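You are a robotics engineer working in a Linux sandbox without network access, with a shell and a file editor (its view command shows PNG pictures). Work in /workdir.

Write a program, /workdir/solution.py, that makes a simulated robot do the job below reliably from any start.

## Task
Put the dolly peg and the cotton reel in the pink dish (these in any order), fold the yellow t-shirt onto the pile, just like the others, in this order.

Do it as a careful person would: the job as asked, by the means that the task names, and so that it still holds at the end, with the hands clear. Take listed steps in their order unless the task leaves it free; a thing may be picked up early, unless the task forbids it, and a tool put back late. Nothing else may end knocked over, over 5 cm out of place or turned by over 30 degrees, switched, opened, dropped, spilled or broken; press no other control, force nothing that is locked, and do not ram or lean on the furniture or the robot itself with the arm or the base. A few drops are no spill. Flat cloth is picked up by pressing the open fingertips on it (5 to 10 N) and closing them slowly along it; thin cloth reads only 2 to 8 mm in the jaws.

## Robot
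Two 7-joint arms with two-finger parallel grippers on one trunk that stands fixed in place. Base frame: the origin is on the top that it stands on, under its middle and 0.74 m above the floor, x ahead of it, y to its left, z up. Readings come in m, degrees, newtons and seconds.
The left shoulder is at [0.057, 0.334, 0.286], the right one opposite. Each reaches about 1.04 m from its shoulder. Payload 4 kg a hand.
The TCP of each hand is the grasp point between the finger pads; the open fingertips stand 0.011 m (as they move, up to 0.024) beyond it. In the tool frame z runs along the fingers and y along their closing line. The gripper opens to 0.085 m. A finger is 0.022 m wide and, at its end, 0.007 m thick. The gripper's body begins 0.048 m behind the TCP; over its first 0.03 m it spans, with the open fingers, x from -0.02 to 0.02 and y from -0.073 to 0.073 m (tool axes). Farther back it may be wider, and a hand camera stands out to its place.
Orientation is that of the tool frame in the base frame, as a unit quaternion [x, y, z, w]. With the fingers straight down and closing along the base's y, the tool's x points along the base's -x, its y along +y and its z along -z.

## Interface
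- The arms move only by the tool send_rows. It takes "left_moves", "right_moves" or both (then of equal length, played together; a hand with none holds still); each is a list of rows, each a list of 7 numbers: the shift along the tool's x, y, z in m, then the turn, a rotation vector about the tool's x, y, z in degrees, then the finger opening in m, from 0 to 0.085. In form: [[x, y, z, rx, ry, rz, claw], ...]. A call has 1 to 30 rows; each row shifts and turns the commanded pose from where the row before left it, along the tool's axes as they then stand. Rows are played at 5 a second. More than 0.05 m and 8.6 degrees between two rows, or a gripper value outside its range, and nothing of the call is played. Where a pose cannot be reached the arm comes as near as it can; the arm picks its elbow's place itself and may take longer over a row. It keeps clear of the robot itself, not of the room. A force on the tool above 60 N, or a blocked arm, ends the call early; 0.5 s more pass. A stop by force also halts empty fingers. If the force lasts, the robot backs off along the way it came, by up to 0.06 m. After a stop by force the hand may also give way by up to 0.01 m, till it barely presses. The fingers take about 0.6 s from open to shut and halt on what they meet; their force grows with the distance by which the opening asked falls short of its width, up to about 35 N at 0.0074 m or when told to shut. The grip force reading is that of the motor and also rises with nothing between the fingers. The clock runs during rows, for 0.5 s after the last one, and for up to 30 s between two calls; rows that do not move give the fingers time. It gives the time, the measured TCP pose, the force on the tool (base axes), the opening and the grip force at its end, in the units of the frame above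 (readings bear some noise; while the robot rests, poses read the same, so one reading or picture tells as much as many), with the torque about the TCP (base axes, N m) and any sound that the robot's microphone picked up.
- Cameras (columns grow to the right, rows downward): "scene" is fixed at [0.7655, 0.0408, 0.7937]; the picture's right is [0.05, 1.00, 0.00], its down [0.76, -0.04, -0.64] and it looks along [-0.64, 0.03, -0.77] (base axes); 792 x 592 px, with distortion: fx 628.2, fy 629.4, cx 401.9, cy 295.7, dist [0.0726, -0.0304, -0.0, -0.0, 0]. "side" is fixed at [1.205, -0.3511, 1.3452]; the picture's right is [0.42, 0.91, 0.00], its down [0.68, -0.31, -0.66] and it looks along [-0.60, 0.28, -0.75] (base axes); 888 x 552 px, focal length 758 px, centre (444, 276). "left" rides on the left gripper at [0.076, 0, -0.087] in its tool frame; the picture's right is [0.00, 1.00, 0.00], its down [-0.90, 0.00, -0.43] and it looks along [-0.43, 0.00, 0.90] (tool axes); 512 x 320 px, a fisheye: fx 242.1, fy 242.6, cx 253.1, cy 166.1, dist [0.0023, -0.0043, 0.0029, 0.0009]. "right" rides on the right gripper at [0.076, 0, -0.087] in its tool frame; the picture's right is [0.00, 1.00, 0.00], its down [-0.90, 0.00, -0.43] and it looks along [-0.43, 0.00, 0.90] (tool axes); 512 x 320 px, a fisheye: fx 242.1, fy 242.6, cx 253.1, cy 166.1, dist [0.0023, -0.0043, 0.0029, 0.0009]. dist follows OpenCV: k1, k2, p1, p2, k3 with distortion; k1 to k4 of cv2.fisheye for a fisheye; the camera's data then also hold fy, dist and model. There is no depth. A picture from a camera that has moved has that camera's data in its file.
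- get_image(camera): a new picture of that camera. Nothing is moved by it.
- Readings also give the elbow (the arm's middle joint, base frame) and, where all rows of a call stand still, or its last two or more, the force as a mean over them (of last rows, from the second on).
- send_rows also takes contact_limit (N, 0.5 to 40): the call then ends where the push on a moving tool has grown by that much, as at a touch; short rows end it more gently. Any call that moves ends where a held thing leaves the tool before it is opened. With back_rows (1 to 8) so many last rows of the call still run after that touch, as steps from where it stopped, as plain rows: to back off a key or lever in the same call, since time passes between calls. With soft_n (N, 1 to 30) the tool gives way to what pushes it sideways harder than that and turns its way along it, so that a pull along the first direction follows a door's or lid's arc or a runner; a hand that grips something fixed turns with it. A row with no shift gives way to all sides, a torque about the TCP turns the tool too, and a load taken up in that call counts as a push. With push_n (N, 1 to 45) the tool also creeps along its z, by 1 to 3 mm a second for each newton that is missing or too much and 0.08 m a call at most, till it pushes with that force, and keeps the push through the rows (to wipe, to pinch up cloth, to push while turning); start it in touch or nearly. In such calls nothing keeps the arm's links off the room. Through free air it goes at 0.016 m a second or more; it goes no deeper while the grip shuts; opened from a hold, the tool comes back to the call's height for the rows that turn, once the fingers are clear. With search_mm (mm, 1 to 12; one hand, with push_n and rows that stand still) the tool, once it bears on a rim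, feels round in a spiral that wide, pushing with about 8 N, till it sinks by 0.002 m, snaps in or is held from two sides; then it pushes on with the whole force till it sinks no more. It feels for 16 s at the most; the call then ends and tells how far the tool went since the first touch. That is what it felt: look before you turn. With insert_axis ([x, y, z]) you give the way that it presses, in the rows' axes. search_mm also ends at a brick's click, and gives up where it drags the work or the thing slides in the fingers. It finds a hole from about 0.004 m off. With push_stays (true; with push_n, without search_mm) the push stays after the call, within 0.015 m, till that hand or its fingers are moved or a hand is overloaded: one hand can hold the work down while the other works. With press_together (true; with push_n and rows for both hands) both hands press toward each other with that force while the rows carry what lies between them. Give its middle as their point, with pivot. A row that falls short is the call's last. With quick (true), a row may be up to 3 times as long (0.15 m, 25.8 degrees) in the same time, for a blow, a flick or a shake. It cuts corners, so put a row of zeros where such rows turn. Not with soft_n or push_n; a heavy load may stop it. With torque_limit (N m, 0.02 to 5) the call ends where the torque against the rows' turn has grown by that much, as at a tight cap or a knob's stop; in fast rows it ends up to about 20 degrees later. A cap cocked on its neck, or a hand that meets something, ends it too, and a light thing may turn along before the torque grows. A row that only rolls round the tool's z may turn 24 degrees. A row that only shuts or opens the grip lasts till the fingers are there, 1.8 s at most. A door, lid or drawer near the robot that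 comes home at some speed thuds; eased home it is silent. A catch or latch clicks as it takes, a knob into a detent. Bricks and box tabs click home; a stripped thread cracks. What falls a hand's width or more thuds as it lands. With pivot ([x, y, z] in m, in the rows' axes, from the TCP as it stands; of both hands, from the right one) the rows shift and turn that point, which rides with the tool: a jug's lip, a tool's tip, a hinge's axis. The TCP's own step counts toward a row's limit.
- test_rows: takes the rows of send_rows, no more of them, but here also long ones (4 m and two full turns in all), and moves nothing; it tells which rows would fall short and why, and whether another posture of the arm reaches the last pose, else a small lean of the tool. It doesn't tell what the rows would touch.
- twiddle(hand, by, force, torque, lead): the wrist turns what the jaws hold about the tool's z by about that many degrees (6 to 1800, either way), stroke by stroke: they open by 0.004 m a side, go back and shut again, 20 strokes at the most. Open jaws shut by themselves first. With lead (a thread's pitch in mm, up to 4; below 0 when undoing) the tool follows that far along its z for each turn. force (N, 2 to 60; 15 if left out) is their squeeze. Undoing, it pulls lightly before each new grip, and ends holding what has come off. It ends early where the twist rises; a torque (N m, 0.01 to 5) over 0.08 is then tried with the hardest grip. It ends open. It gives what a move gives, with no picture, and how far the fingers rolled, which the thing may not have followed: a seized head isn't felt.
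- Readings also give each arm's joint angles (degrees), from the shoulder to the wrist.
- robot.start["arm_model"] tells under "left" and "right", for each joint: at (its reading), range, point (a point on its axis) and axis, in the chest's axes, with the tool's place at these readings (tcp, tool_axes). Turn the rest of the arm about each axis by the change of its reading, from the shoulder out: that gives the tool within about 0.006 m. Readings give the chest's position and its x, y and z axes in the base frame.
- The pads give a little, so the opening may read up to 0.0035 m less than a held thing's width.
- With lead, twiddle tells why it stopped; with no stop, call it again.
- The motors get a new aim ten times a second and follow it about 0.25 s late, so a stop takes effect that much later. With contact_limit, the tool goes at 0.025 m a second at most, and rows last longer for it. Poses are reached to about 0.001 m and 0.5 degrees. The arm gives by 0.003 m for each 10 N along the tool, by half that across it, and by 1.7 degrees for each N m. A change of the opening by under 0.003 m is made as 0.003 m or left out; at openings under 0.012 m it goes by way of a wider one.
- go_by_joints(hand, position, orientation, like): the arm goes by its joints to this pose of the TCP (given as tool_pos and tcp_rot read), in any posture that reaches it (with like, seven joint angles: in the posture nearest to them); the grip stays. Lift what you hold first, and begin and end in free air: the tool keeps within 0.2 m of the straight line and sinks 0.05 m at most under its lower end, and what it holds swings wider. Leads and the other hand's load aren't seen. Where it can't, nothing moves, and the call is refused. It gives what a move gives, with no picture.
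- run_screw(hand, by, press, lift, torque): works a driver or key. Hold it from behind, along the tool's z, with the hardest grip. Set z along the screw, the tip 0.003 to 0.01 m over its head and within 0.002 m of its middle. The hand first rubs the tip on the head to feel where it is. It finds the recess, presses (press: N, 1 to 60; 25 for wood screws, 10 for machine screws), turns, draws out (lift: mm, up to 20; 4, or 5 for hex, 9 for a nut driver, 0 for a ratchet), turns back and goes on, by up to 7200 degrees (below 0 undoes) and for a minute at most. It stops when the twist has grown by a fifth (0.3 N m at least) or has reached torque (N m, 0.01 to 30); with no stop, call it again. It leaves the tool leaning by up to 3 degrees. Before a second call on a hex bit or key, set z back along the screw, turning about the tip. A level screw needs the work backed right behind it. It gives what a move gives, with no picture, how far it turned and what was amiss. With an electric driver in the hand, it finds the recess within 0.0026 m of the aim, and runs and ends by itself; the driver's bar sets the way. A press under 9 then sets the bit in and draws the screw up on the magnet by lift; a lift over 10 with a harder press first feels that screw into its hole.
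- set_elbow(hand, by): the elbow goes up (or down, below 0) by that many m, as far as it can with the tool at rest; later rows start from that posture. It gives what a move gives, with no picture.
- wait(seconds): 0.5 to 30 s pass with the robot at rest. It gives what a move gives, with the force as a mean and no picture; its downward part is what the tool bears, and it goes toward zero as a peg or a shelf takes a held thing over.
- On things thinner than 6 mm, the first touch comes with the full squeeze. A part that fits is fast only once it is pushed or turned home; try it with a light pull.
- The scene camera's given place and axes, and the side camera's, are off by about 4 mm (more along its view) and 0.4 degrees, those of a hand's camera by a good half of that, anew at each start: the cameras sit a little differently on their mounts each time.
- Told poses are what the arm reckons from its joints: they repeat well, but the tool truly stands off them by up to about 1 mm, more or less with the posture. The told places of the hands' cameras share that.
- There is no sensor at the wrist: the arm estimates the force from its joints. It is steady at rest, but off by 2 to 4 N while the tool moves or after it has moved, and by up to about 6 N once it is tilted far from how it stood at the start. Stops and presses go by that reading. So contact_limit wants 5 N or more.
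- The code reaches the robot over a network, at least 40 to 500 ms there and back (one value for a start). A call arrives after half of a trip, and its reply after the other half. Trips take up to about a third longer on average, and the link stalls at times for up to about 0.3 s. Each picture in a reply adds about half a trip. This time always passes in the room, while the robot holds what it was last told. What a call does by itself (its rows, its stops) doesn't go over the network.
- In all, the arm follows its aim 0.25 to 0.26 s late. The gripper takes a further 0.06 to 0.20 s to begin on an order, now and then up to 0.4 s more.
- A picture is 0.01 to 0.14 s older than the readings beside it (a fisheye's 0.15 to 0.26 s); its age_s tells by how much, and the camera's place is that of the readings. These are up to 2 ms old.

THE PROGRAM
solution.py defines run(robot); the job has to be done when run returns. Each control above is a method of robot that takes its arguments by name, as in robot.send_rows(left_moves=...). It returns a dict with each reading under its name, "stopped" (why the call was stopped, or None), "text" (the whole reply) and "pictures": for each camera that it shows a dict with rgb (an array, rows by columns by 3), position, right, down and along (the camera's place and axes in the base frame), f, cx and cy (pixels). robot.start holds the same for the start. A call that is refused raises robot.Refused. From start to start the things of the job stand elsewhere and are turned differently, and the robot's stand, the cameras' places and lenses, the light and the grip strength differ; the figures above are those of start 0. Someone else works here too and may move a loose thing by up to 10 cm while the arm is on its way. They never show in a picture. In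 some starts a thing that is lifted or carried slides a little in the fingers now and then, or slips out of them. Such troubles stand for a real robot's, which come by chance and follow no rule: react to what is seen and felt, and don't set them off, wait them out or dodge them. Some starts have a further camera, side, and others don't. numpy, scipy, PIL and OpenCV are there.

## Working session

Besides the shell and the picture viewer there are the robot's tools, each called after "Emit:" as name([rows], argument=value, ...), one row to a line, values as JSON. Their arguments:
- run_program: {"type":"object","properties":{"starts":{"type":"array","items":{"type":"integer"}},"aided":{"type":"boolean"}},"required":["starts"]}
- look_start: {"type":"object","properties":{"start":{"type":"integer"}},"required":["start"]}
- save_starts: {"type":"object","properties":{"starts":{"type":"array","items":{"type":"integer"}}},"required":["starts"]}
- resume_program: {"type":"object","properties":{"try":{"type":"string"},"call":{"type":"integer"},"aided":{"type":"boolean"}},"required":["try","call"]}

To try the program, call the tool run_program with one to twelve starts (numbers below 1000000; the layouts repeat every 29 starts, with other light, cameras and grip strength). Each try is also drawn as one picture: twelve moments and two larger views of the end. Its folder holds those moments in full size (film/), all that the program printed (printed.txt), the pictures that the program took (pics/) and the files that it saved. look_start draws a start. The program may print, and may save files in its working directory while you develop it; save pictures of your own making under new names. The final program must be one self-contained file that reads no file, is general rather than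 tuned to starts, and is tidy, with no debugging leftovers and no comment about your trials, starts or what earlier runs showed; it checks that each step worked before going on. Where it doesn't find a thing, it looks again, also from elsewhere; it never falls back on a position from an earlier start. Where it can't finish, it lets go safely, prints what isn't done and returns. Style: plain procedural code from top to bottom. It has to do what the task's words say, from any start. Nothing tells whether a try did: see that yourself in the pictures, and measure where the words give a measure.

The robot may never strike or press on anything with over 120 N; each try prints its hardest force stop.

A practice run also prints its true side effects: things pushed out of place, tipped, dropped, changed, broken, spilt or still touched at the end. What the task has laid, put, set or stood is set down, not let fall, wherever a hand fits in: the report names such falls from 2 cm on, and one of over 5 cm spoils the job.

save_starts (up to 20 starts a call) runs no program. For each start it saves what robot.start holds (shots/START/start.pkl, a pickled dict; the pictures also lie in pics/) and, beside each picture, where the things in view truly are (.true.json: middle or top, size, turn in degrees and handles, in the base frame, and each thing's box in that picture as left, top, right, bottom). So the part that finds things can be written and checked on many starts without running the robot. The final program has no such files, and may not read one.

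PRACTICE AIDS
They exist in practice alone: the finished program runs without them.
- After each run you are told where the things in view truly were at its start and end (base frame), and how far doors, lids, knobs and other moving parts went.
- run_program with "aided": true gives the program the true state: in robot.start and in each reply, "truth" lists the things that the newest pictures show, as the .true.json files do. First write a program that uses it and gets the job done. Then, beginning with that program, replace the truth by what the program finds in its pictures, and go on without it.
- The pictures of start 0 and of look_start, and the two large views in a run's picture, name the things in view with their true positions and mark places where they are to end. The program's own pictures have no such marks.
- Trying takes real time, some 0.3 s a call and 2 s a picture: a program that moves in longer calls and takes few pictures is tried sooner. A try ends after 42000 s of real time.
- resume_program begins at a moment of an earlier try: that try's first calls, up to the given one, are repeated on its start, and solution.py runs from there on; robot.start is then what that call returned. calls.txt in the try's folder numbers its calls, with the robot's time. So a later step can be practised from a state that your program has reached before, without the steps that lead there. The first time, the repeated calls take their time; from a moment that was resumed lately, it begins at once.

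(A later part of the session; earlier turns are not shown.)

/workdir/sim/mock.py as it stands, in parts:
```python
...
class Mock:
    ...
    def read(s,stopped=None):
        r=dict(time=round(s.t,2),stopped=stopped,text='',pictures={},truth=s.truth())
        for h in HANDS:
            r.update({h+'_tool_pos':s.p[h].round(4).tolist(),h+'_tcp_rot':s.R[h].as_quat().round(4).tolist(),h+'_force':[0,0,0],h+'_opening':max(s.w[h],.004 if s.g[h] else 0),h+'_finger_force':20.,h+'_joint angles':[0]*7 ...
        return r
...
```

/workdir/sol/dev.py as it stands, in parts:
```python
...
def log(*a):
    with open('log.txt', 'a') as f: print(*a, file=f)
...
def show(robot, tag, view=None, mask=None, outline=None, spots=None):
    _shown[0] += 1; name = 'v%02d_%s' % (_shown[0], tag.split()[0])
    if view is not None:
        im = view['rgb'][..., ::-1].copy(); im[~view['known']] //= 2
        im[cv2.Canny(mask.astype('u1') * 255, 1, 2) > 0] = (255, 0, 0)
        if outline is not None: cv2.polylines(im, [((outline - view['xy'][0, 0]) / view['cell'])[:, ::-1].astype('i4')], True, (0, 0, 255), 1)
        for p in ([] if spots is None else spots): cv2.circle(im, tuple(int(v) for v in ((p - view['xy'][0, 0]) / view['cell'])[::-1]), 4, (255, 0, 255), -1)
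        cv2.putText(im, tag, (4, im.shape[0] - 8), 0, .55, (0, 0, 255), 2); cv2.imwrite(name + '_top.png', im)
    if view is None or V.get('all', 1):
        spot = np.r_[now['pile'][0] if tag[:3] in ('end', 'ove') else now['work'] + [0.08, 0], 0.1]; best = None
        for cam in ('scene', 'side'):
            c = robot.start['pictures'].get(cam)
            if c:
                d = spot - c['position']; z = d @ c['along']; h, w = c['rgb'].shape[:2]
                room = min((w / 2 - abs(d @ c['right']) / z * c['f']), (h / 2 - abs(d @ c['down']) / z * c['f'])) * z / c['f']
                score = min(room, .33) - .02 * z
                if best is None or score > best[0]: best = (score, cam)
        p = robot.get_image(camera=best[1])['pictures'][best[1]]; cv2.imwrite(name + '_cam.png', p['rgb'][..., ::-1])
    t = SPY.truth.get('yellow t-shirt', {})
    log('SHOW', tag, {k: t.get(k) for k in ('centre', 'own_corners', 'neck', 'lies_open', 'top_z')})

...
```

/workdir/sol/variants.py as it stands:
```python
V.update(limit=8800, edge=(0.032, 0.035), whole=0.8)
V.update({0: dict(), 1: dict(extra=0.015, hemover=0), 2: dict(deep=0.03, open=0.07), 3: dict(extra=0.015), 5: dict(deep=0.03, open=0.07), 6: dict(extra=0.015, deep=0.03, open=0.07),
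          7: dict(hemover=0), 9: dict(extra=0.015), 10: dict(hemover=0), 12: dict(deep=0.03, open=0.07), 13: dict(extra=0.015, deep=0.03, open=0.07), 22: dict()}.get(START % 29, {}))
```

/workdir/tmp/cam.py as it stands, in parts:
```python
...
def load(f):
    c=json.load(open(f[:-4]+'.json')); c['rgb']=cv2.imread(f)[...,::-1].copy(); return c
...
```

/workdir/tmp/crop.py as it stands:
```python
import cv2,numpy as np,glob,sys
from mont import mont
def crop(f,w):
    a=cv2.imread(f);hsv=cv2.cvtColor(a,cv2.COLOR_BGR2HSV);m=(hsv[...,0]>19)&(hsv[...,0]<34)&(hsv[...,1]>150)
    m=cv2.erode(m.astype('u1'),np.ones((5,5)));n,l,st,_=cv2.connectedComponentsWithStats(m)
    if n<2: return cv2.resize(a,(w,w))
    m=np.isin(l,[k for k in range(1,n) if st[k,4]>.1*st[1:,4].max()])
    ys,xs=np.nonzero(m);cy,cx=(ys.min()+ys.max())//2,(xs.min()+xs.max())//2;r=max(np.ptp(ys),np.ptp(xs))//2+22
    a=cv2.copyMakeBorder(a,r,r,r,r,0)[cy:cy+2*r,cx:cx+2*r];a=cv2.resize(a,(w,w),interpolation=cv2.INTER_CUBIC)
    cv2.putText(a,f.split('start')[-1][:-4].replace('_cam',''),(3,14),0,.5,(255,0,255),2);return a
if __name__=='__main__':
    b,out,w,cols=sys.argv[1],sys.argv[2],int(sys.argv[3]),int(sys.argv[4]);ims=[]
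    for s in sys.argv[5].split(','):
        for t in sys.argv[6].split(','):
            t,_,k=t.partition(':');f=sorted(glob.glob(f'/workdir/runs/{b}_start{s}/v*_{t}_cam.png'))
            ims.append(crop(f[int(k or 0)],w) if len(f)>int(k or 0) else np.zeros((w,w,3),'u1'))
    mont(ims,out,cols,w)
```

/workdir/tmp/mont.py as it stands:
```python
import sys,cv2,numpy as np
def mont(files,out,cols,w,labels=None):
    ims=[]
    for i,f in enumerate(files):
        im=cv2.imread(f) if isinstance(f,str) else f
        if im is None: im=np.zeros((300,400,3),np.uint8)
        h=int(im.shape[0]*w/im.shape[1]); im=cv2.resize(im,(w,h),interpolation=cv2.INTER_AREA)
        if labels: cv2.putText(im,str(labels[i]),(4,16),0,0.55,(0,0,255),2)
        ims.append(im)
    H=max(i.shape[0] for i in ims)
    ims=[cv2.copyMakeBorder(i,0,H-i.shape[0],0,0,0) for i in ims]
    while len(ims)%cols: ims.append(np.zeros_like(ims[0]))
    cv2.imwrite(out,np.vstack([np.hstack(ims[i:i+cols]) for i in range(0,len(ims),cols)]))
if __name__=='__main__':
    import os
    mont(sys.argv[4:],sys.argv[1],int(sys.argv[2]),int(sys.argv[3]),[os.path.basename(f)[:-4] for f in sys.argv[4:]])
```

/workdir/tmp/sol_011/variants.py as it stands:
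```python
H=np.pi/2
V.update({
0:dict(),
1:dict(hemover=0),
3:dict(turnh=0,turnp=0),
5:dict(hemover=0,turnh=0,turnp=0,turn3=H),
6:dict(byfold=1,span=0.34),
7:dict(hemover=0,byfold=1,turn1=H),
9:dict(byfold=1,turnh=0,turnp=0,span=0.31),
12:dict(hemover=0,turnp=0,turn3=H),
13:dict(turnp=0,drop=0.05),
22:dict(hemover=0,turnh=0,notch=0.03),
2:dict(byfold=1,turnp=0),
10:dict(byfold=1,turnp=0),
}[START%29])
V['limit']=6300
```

View /workdir/tmp/g.png

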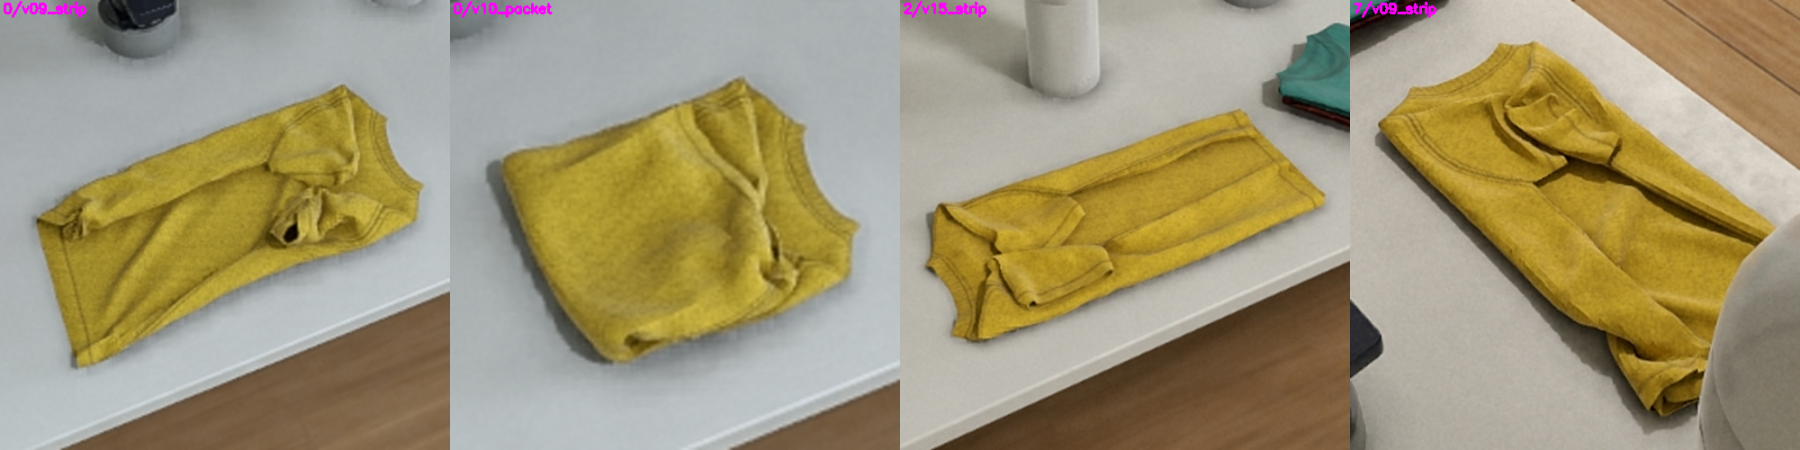

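View /workdir/runs/012_start2/film.png

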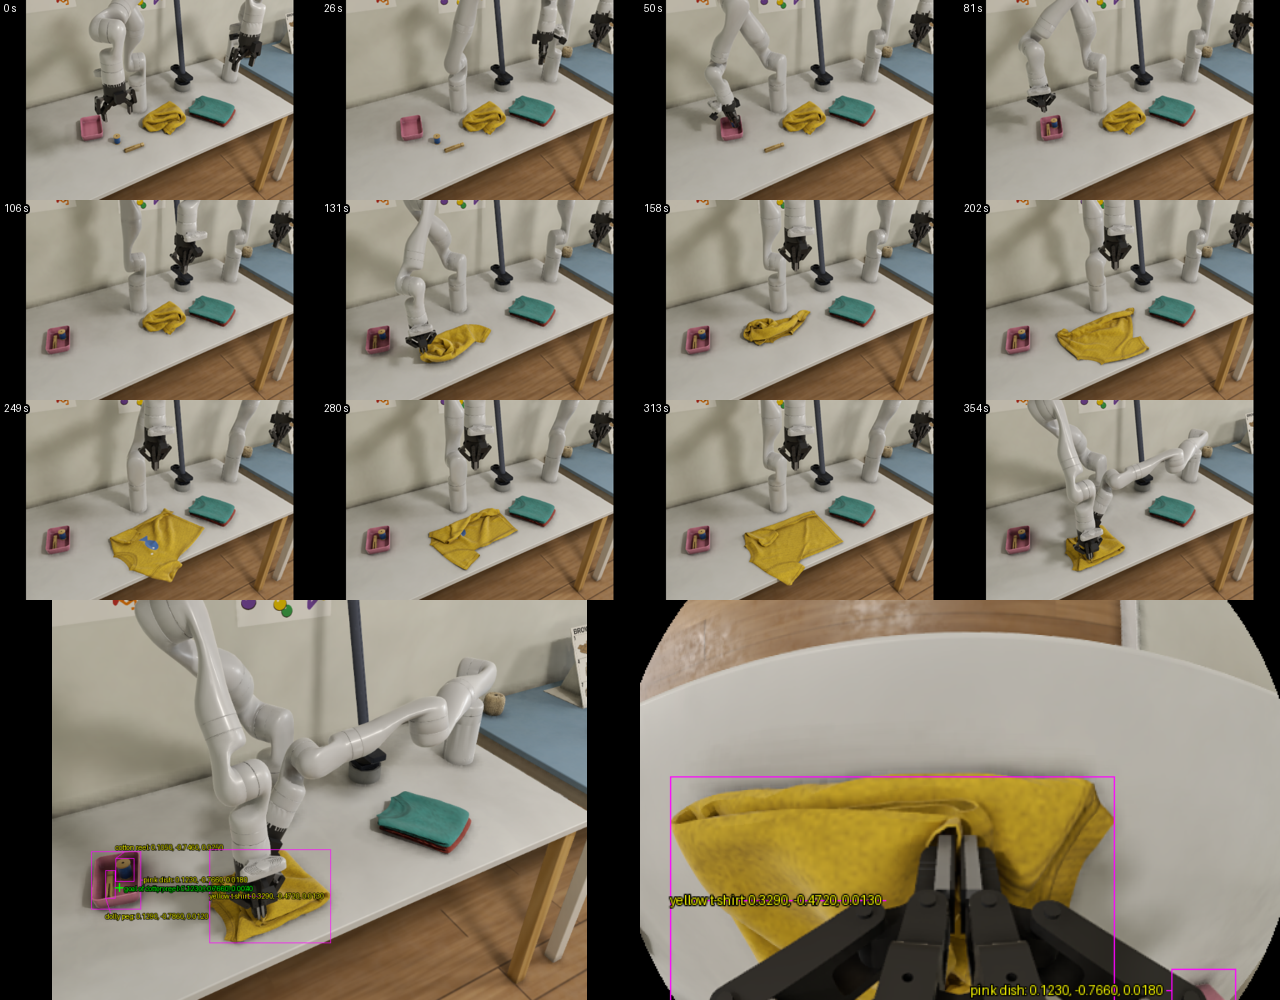

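```bash
cd /workdir/tmp; for s in 0 1 3 5 6 7 10 12 22; do echo -n "$s: "; ls ../runs/011_start$s | grep "^v.*cam" | sed 's/_cam.png//' | tr '\n' ' '; echo; done; python - <<'E'
import re,ast,numpy as np,json,glob
np.set_printoptions(precision=3,suppress=True)
for b in ('011','012'):
  for s in (0,1,2,3,5,6,7,9,10,12,13,22):
    L=open(f'../runs/{b}_start{s}/log.txt').read().split('\n')
    i=[k for k,l in enumerate(L) if 'pinch/' in l and 'push_n' in l][0]
    n=int(L[i].split()[0])
    t=None
    for f in sorted(glob.glob(f'../runs/{b}_start{s}/state_*.json')):
        if int(f[-8:-5])>n: break
        for q in json.load(open(f))['truth']:
            if q['name']=='yellow t-shirt': t=q
    c=np.array(t['centre'][:2]);nk=np.array(t['neck'][:2]);u=(nk-c)/np.linalg.norm(nk-c);R=np.array([u,[-u[1],u[0]]])
    l=L[i+1];p=np.array(ast.literal_eval(l[l.index('['):l.index(']')+1]))
    print(b,s,l.split()[0],R@(p[:2]-c),p[2],l[l.index('F['):].split(' q')[0],[ (R@(np.array(x[:2])-c)).round(3).tolist() for x in t['own_corners']] if s==0 else '')
E
```

```text
0: v01_trail v02_diag v03_hang v04_laid v05_one v06_strip v07_failed 
1: v01_trail v02_diag v03_hang v04_laid v05_one v06_failed 
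3: v01_trail v02_diag v03_hang v04_laid v05_one v06_strip v07_failed 
5: v01_trail v02_diag v03_hang v04_laid v05_one v06_strip v07_packet v08_failed 
6: v01_trail v02_diag v03_hang v04_laid v05_one v06_strip v07_failed 
7: v01_trail v02_diag v03_hang v04_laid v05_one v06_strip v07_failed 
10: v01_trail v02_diag v03_hang v04_laid v05_one v06_strip v07_failed 
12: v01_trail v02_diag v03_hang v04_laid v05_one v06_strip v07_packet v08_failed 
22: v01_trail v02_diag v03_hang v04_laid v05_one v06_strip v07_packet v08_over v09_end 
011 0 r [0.018 0.059] 0.0334 F[-0.6, -0.6, 7.6] o0.0048 g34.6 [[-0.006, 0.037], [0.049, 0.055], [0.008, 0.054], [0.016, -0.03]]
011 1 r [0.01  0.056] 0.0334 F[-0.9, -0.8, 7.0] o0.0041 g42.0 
011 2 r [0.008 0.057] 0.0308 F[-0.1, -0.4, 8.6] o0.0068 g22.0 
011 3 r [0.019 0.059] 0.0344 F[-2.3, -1.5, 5.8] o0.0049 g34.8 
011 5 r [0.018 0.057] 0.0323 F[-0.6, -2.2, 7.8] o0.0053 g38.3 
011 6 r [0.019 0.056] 0.0334 F[-0.5, -1.9, 8.2] o0.0043 g41.7 
011 7 r [0.017 0.055] 0.0343 F[-2.2, 1.2, 7.9] o0.0035 g41.4 
011 9 r [0.013 0.055] 0.033 F[-0.5, -3.0, 7.1] o0.005 g38.0 
011 10 l [0.006 0.048] 0.0371 F[0.9, -0.9, 8.5] o0.0044 g26.4 
011 12 r [0.017 0.06 ] 0.0329 F[-1.6, -1.9, 8.8] o0.006 g18.9 
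011 13 r [0.014 0.058] 0.0338 F[-1.9, -1.6, 7.8] o0.0048 g36.6 
011 22 r [0.014 0.043] 0.0355 F[-1.3, -1.4, 7.4] o0.0064 g12.9 
012 0 l [0.02  0.057] 0.0321 F[-0.4, -0.2, 7.1] o0.0035 g34.6 [[-0.006, 0.037], [0.049, 0.055], [0.008, 0.054], [0.016, -0.03]]
012 1 l [0.016 0.057] 0.0304 F[-0.4, -0.7, 7.0] o0.0064 g24.7 
012 2 r [0.009 0.057] 0.0309 F[0.8, 0.5, 8.0] o0.0064 g17.5 
012 3 l [0.02  0.059] 0.0318 F[0.6, -1.4, 6.9] o0.0035 g34.3 
012 5 l [0.018 0.062] 0.0315 F[1.1, -2.0, 7.9] o0.0048 g23.7 
012 6 l [0.019 0.054] 0.0325 F[0.4, -1.2, 7.9] o0.0059 g18.4 
012 7 l [0.02  0.057] 0.0332 F[-0.6, 0.0, 8.1] o0.0045 g41.8 
012 9 l [0.015 0.057] 0.0329 F[-2.4, -3.1, 7.5] o0.004 g37.6 
012 10 l [0.01  0.049] 0.0358 F[-0.3, 1.3, 9.4] o0.0048 g26.5 
012 12 l [0.018 0.06 ] 0.0324 F[-0.4, -1.2, 8.1] o0.004 g32.1 
012 13 l [0.018 0.056] 0.0335 F[0.9, 0.4, 7.4] o0.0044 g36.7 
012 22 l [0.019 0.053] 0.033 F[-0.6, 0.7, 7.9] o0.0073 g9.6 
```

```bash
cd /workdir/tmp; python - <<'E'
import cv2,glob
from crop import crop
from mont import mont
ims=[]
for b,s,t in (('011',22,'packet'),('011',22,'over'),('011',22,'end')):
    ims.append(crop(glob.glob(f'../runs/{b}_start{s}/v*_{t}_cam.png')[0],400))
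for b,s in (('011',0),('011',3),('011',6),('011',7),('011',13),('012',0),('012',3),('012',6),('012',7),('012',13),('012',1),('012',2),('012',10)):
    ims.append(crop(sorted(glob.glob(f'../runs/{b}_start{s}/v*_trail_cam.png'))[0],400));cv2.putText(ims[-1],b,(3,40),0,.6,(0,0,255),2)
for s in (0,3,6,7):
    ims.append(crop(sorted(glob.glob(f'../runs/012_start{s}/v01_look_cam.png'))[0],400))
mont(ims,'g.png',5,340)
E
for s in 0 3 6 7; do for b in 011 012; do grep -m1 "SHOW trail" ../runs/${b}_start$s/log.txt | cut -c1-230; done; done; sed -n 108,175p sol_011/4_cloth.py
```

```text
SHOW trail {'centre': [0.308, -0.067, 0.017], 'own_corners': [[0.292, 0.136, 0.018], [0.38, -0.023, 0.024], [0.325, -0.214, 0.038], [0.249, 0.097, 0.005]], 'neck': [0.39, -0.088, 0.002], 'lies_open': 0.34, 'top_z': 0.069}
SHOW trail {'centre': [0.278, 0.119, 0.021], 'own_corners': [[0.271, 0.024, 0.002], [0.357, 0.133, 0.001], [0.317, 0.267, 0.041], [0.174, -0.06, 0.007]], 'neck': [0.37, 0.084, 0.002], 'lies_open': 0.33, 'top_z': 0.068}
SHOW trail {'centre': [0.257, -0.07, 0.02], 'own_corners': [[0.172, 0.128, 0.007], [0.324, -0.008, 0.029], [0.276, -0.213, 0.042], [0.216, 0.089, 0.003]], 'neck': [0.351, -0.094, 0.002], 'lies_open': 0.31, 'top_z': 0.069}
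SHOW trail {'centre': [0.238, 0.119, 0.021], 'own_corners': [[0.249, 0.002, 0.002], [0.278, 0.103, 0.002], [0.271, 0.265, 0.045], [0.171, -0.086, 0.005]], 'neck': [0.337, 0.1, 0.002], 'lies_open': 0.34, 'top_z': 0.069}
SHOW trail {'centre': [0.308, -0.072, 0.02], 'own_corners': [[0.257, 0.13, 0.014], [0.368, -0.019, 0.028], [0.331, -0.211, 0.037], [0.265, 0.065, 0.002]], 'neck': [0.38, -0.093, 0.002], 'lies_open': 0.31, 'top_z': 0.07}
SHOW trail {'centre': [0.288, 0.131, 0.021], 'own_corners': [[0.314, 0.005, 0.002], [0.353, 0.262, 0.012], [0.316, 0.264, 0.044], [0.199, -0.07, 0.003]], 'neck': [0.379, 0.08, 0.002], 'lies_open': 0.36, 'top_z': 0.072}
SHOW trail {'centre': [0.299, -0.08, 0.02], 'own_corners': [[0.356, 0.133, 0.009], [0.368, -0.021, 0.011], [0.352, -0.215, 0.033], [0.213, 0.059, 0.001]], 'neck': [0.27, -0.163, 0.002], 'lies_open': 0.35, 'top_z': 0.072}
SHOW trail {'centre': [0.298, 0.138, 0.02], 'own_corners': [[0.319, 0.031, 0.002], [0.368, 0.098, 0.019], [0.321, 0.27, 0.042], [0.216, -0.047, 0.015]], 'neck': [0.381, 0.1, 0.019], 'lies_open': 0.3, 'top_z': 0.065}
# ---------------------------------------------------------------- spreading the shirt

# Half the flat shirt, across from its middle and down from its shoulders.
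HALF = np.array([(0, 0.018), (0.05, 0), (0.146, 0.022), (0.255, 0.076), (0.215, 0.166), (0.15, 0.14), (0.15, 0.42)])
SLEEVE_GRIP, HEM_GRIP = np.array([0.238, 0.083]), np.array([0.137, 0.404])
FOLD = 0.083  # the side folds lie this far from the middle


def choose_work_place():
    """Keep where the shirt's middle will lie, and the side on which the pile is."""
    low, high = now["table"]
    side = np.sign(now["pile"][0][1] - (low[1] + high[1]) / 2)
    edge = (side * place(now["pile"], rectangle(PILE_SIZE))[:, 1]).min()
    now["side"], now["work"] = side, np.array([min(high[0], 0.55) - 0.235, side * min(0, edge - 0.27)])


def draw_out(robot, first, second):
    """Hang the shirt from one hand, trail it over the table and give the other its far corner."""
    side, (x, y) = now["side"], now["work"]
    frame = find(robot, "shirt")
    if frame is None:
        return False
    spot, outward = notch_of(*cloth_in(now["latest"], frame[0], 0.025))
    aside = np.r_[0.38, side * max(0.26, side * spot[1] + 0.33, side * y + 0.55), 0.36, 0, 0, 0]
    pose, _ = easiest(first, level_poses([*spot, 0.018], outward + np.radians([-30, -15, 0, 15, 30]) + V["turn1"]), aside)
    move(robot, {first: [(at_height(now[first], max(now[first][2], 0.2)), None)], second: [(aside, None)]})
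    if not pinch(robot, {first: pose}, 0.12):
        return False
    start, end = [x + 0.08, y + side * 0.21], [x + 0.08, y - side * 0.22]
    middle = 0.6 * spot + 0.4 * np.array(start)
    if not carry(robot, {first: [[*spot, 0.15], [*middle, 0.42], [*start, 0.56], [*start, 0.44], [*end, 0.05]]}):
        return False
    view, mask = cloth_in(look_at(robot, second, np.array([x + 0.08, y + side * 0.16]), 0.36), now["work"], 0.01)
    show(robot, 'trail', view, mask)
    if not mask.any():
        return False
    points = view["xy"][mask]
    farthest = points[np.argmax(np.linalg.norm(points - now[first][:2], axis=1))]
    spot, outward = corner_of(view, mask, unit(bearing(farthest - now[first][:2])), 0.017)
    pose, _ = easiest(second, level_poses([*spot, 0.008], outward + np.radians([-20, 0, 20])))
    return pinch(robot, {second: pose})


def find_sleeve(robot, first, second):
    """Lay the shirt down between the hands and take the sleeve that falls out at the far side."""
    side, (x, y) = now["side"], now["work"]
    span = min(np.linalg.norm(now[first][:3] - now[second][:3]) - 0.02, 0.46)
    ways = {}
    for hand, sign in ((first, -side), (second, side)):
        across = y + sign * span / 2
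        ways[hand] = [[now[hand][0], across, 0.1], [x + 0.2, across, 0.42], [x + 0.2, across, 0.3], [x - 0.07, across, 0.035]]
    if not carry(robot, ways):
        return False
    let_go(robot, [first])
    view, mask = cloth_in(look_at(robot, first, np.array([x + 0.12, y - side * 0.02]), 0.42), now["work"])
    show(robot, 'diag', view, mask)
    if not mask.any():
        return False
    spot, outward = corner_of(view, mask, unit(side * 0.45), 0.018)
    pose, _ = easiest(first, level_poses([*spot, 0.008], outward + np.radians([70, 90, 110]) + V["turn3"]))
    return pinch(robot, {first: pose})


def lay_flat(robot, sleeve, hem):
    """Hang the shirt by a sleeve and the hem corner below it and draw it onto the table."""
    x, y = now["work"]
    out = min(now["table"][1][0] + V["over"], now["room"][1][0] - 0.09)
    apart = SIDE[sleeve] * V["span"] / 2
```

View /workdir/tmp/g.png

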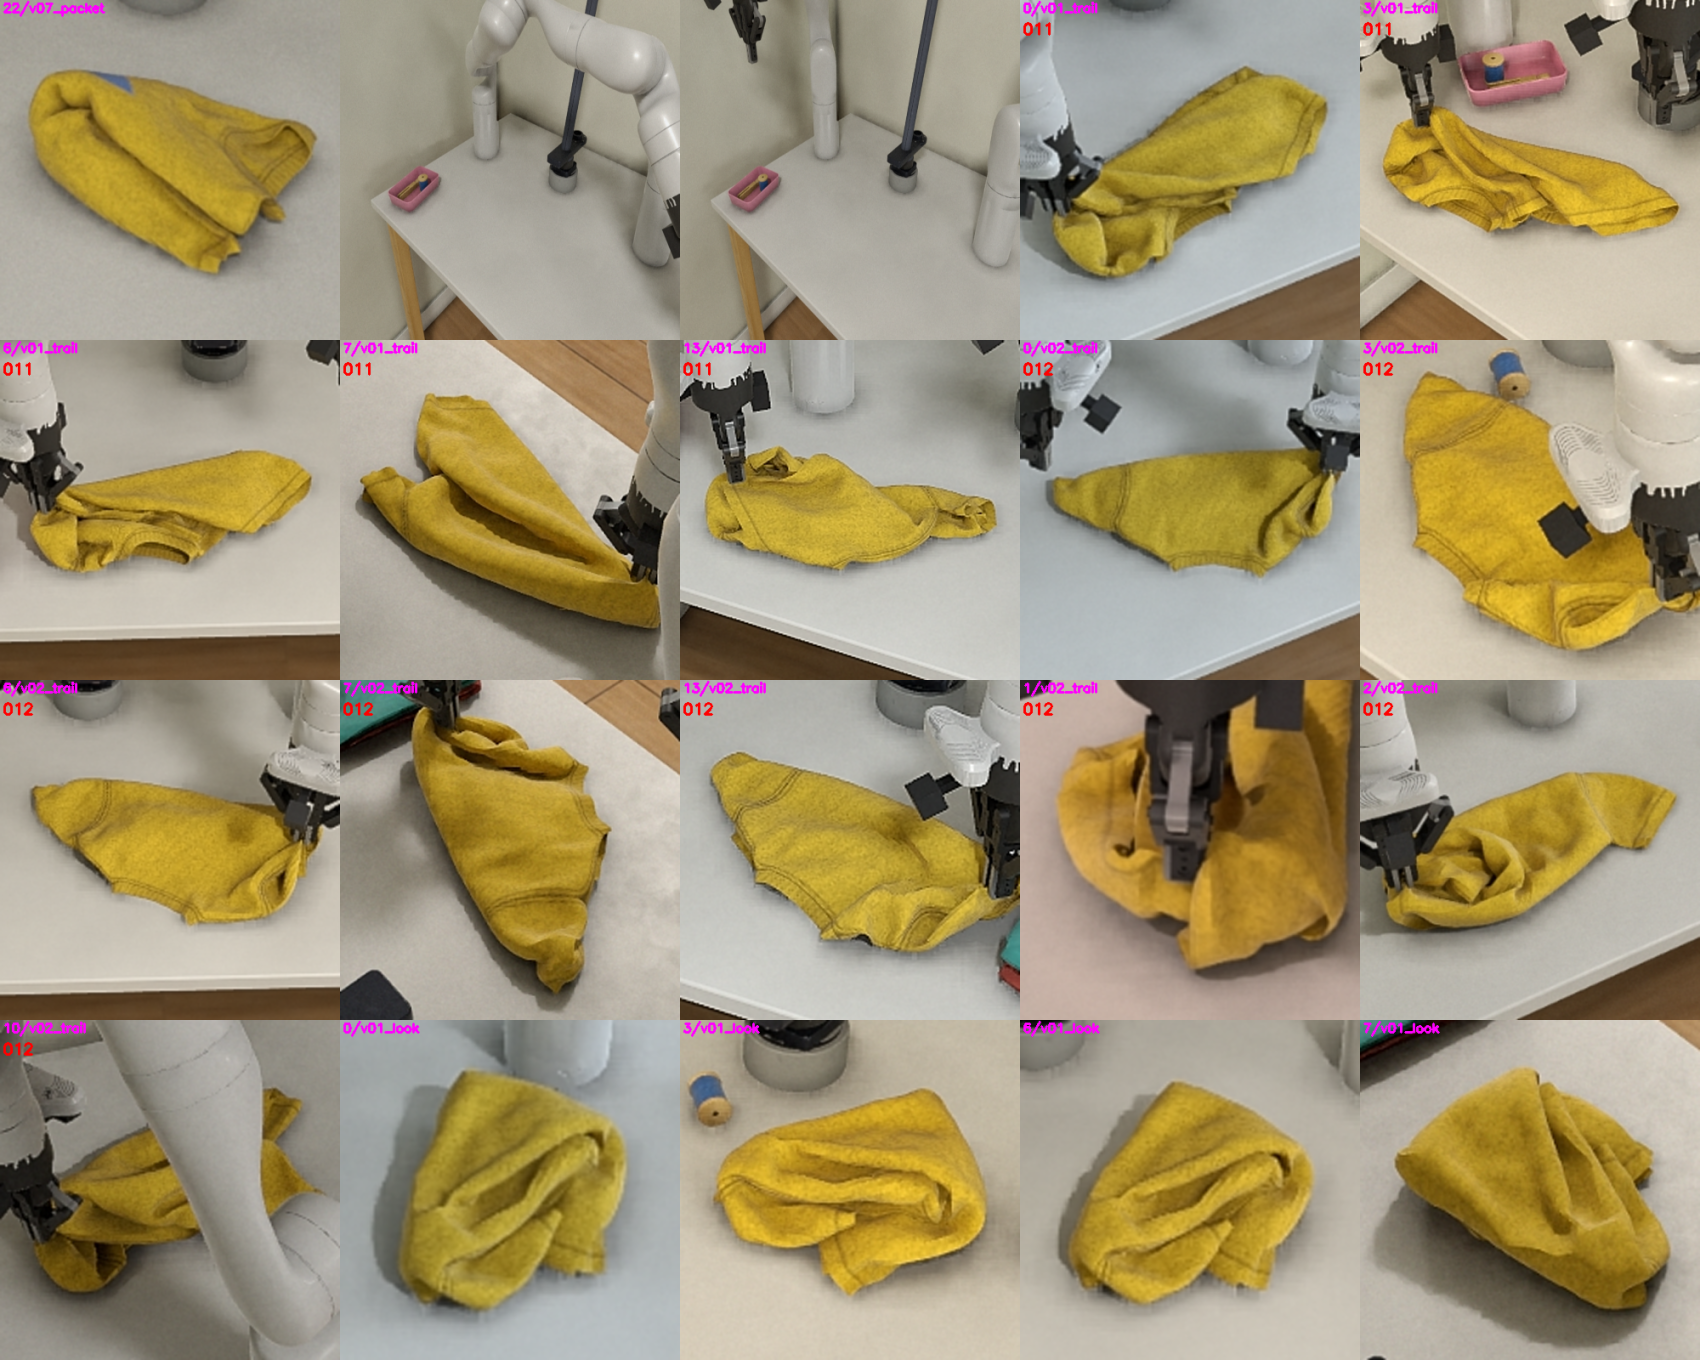

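```bash
cd /workdir/runs; for d in 005_start1 006_start13 009_start0 010_start0; do echo "=== $d"; ls $d | tr '\n' ' ' | cut -c1-600; echo; done; grep -n -i -E "variant|^V|START|first|G1" 006_start13/solution.py | head -30; echo; grep -n -E "^V|START" 009_start0/solution.py 010_start0/solution.py | head; grep -n -A32 "^def draw_out\|^def spread" 010_start0/solution.py | head -70
```

```text
=== 005_start1
calls.txt film film.png pics printed.txt solution.py 

=== 006_start13
calls.txt film film.png pics printed.txt solution.py v01_hang_side.json v01_hang_side.png v02_hang_scene.json v02_hang_scene.png v03_laid_left.json v03_laid_left.png v04_laid_scene.json v04_laid_scene.png v05_diag_side.json v05_diag_side.png v06_diag_scene.json v06_diag_scene.png v07_laid2_side.json v07_laid2_side.png v08_laid2_scene.json v08_laid2_scene.png 

=== 009_start0
calls.txt film film.png log.txt pics printed.txt solution.py state_004.json state_005.json state_007.json state_008.json state_011.json state_013.json state_016.json state_018.json state_021.json state_023.json state_026.json state_028.json 

=== 010_start0
calls.txt film film.png log.txt pics printed.txt solution.py state_004.json state_005.json state_007.json state_008.json state_011.json state_022.json state_029.json state_036.json 

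3:    init(robot); load_model(robot.start); st=robot.start
4:    k=int(os.getcwd().split('start')[-1])//29
5:    print('variant',k)

010_start0/solution.py:1133:START = int(_os.getcwd().split('start')[-1])
010_start0/solution.py:1134:V = dict(prefer=1.5, notch=0.02, turn1=0.0, turn3=0.0, over=0.10, span=0.325, drop=0.08, low=0.3, shift=0.08, hemin=0.025, turnh=np.pi/2, endin=0.022, enddeep=0.022, turnp=np.pi/2)
010_start0/solution.py:1170:    if 'mock' in _os.getcwd(): now['pile'] = (now['pile'][0], np.pi * (START % 29 in (10, 11)) + wrap(now['pile'][1], np.pi))
867:def draw_out(robot, first, second):
868-    """Hang the shirt from one hand, trail it over the table and give the other its far corner."""
869-    side, (x, y) = now["side"], now["work"]
870-    frame = find(robot, "shirt")
871-    if frame is None:
872-        return False
873-    spot, outward = notch_of(*cloth_in(now["latest"], frame[0], 0.025))
874-    aside = np.r_[0.38, side * max(0.26, side * spot[1] + 0.33, side * y + 0.55), 0.36, 0, 0, 0]
875-    pose, _ = easiest(first, level_poses([*spot, 0.018], outward + np.radians([-30, -15, 0, 15, 30]) + V["turn1"]), aside)
876-    move(robot, {first: [(at_height(now[first], max(now[first][2], 0.2)), None)], second: [(aside, None)]})
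877-    if not pinch(robot, {first: pose}, 0.12):
878-        return False
879-    start, end = [x + 0.08, y + side * 0.21], [x + 0.08, y - side * 0.22]
880-    middle = 0.6 * spot + 0.4 * np.array(start)
881-    if not carry(robot, {first: [[*spot, 0.15], [*middle, 0.42], [*start, 0.56], [*start, 0.44], [*end, 0.05]]}):
882-        return False
883-    view, mask = cloth_in(look_at(robot, second, np.array([x + 0.08, y + side * 0.16]), 0.36), now["work"], 0.01)
884-    show(robot, 'trail', view, mask)
885-    if not mask.any():
886-        return False
887-    points = view["xy"][mask]
888-    farthest = points[np.argmax(np.linalg.norm(points - now[first][:2], axis=1))]
889-    spot, outward = corner_of(view, mask, unit(bearing(farthest - now[first][:2])), 0.017)
890-    pose, _ = easiest(second, level_poses([*spot, 0.008], outward + np.radians([-20, 0, 20])))
891-    return pinch(robot, {second: pose})
892-
893-
894-def find_sleeve(robot, first, second):
895-    """Lay the shirt down between the hands and take the sleeve that falls out at the far side."""
896-    side, (x, y) = now["side"], now["work"]
897-    span = min(np.linalg.norm(now[first][:3] - now[second][:3]) - 0.02, 0.46)
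898-    ways = {}
899-    for hand, sign in ((first, -side), (second, side)):
```

```bash
cd /workdir/tmp; python - <<'E'
import re,ast,numpy as np,json,glob,os
np.set_printoptions(precision=3,suppress=True,linewidth=200)
for d in sorted(glob.glob('../runs/009*')+glob.glob('../runs/010*')):
    if not os.path.exists(d+'/log.txt'): continue
    L=open(d+'/log.txt').read().split('\n')
    I=[k for k,l in enumerate(L) if 'push_n' in l]
    if not I: continue
    i=I[0];n=int(L[i].split()[0]);t=None
    for f in sorted(glob.glob(d+'/state_*.json')):
        if int(f[-8:-5])>n: break
        for q in json.load(open(f))['truth']:
            if q['name']=='yellow t-shirt': t=q
    if t is None: continue
    c=np.array(t['centre'][:2]);nk=np.array(t['neck'][:2]);u=(nk-c)/np.linalg.norm(nk-c);R=np.array([u,[-u[1],u[0]]])
    l=L[i+1];p=np.array(ast.literal_eval(l[l.index('['):l.index(']')+1]))
    print(d[8:],l.split()[0],R@(p[:2]-c),l[l.index('] o'):].split(' q')[0])
    for l in [x for x in L[i:] if x.startswith('SHOW')][:2]:
        q=ast.literal_eval(l[l.index('{'):]);C=np.array(q['own_corners'])
        print('     ',l[:l.index('{')],'d(h1,t2) %.2f d(h0,t3) %.2f d(h0,t2) %.2f d(h1,t3) %.2f d(t2,t3) %.2f'%tuple(np.linalg.norm(C[a]-C[b]) for a,b in((1,2),(0,3),(0,2),(1,3),(2,3))),C[:,2],q['lies_open'])
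E
```

```text
010_start0 l [0.044 0.194] ] o0.0 g28.4
010_start1 l [0.093 0.178] ] o0.0 g33.7
010_start10 l [ 0.359 -0.217] ] o0.0 g22.0
010_start13 l [-0.093  0.141] ] o0.0 g29.3
010_start2 l [-0.13   0.113] ] o0.0 g21.8
010_start22 l [0.047 0.134] ] o0.0 g16.2
010_start29 l [0.045 0.193] ] o0.0 g17.9
010_start3 l [0.016 0.222] ] o0.0 g28.5
010_start31 l [-0.121  0.107] ] o0.0 g31.2
```

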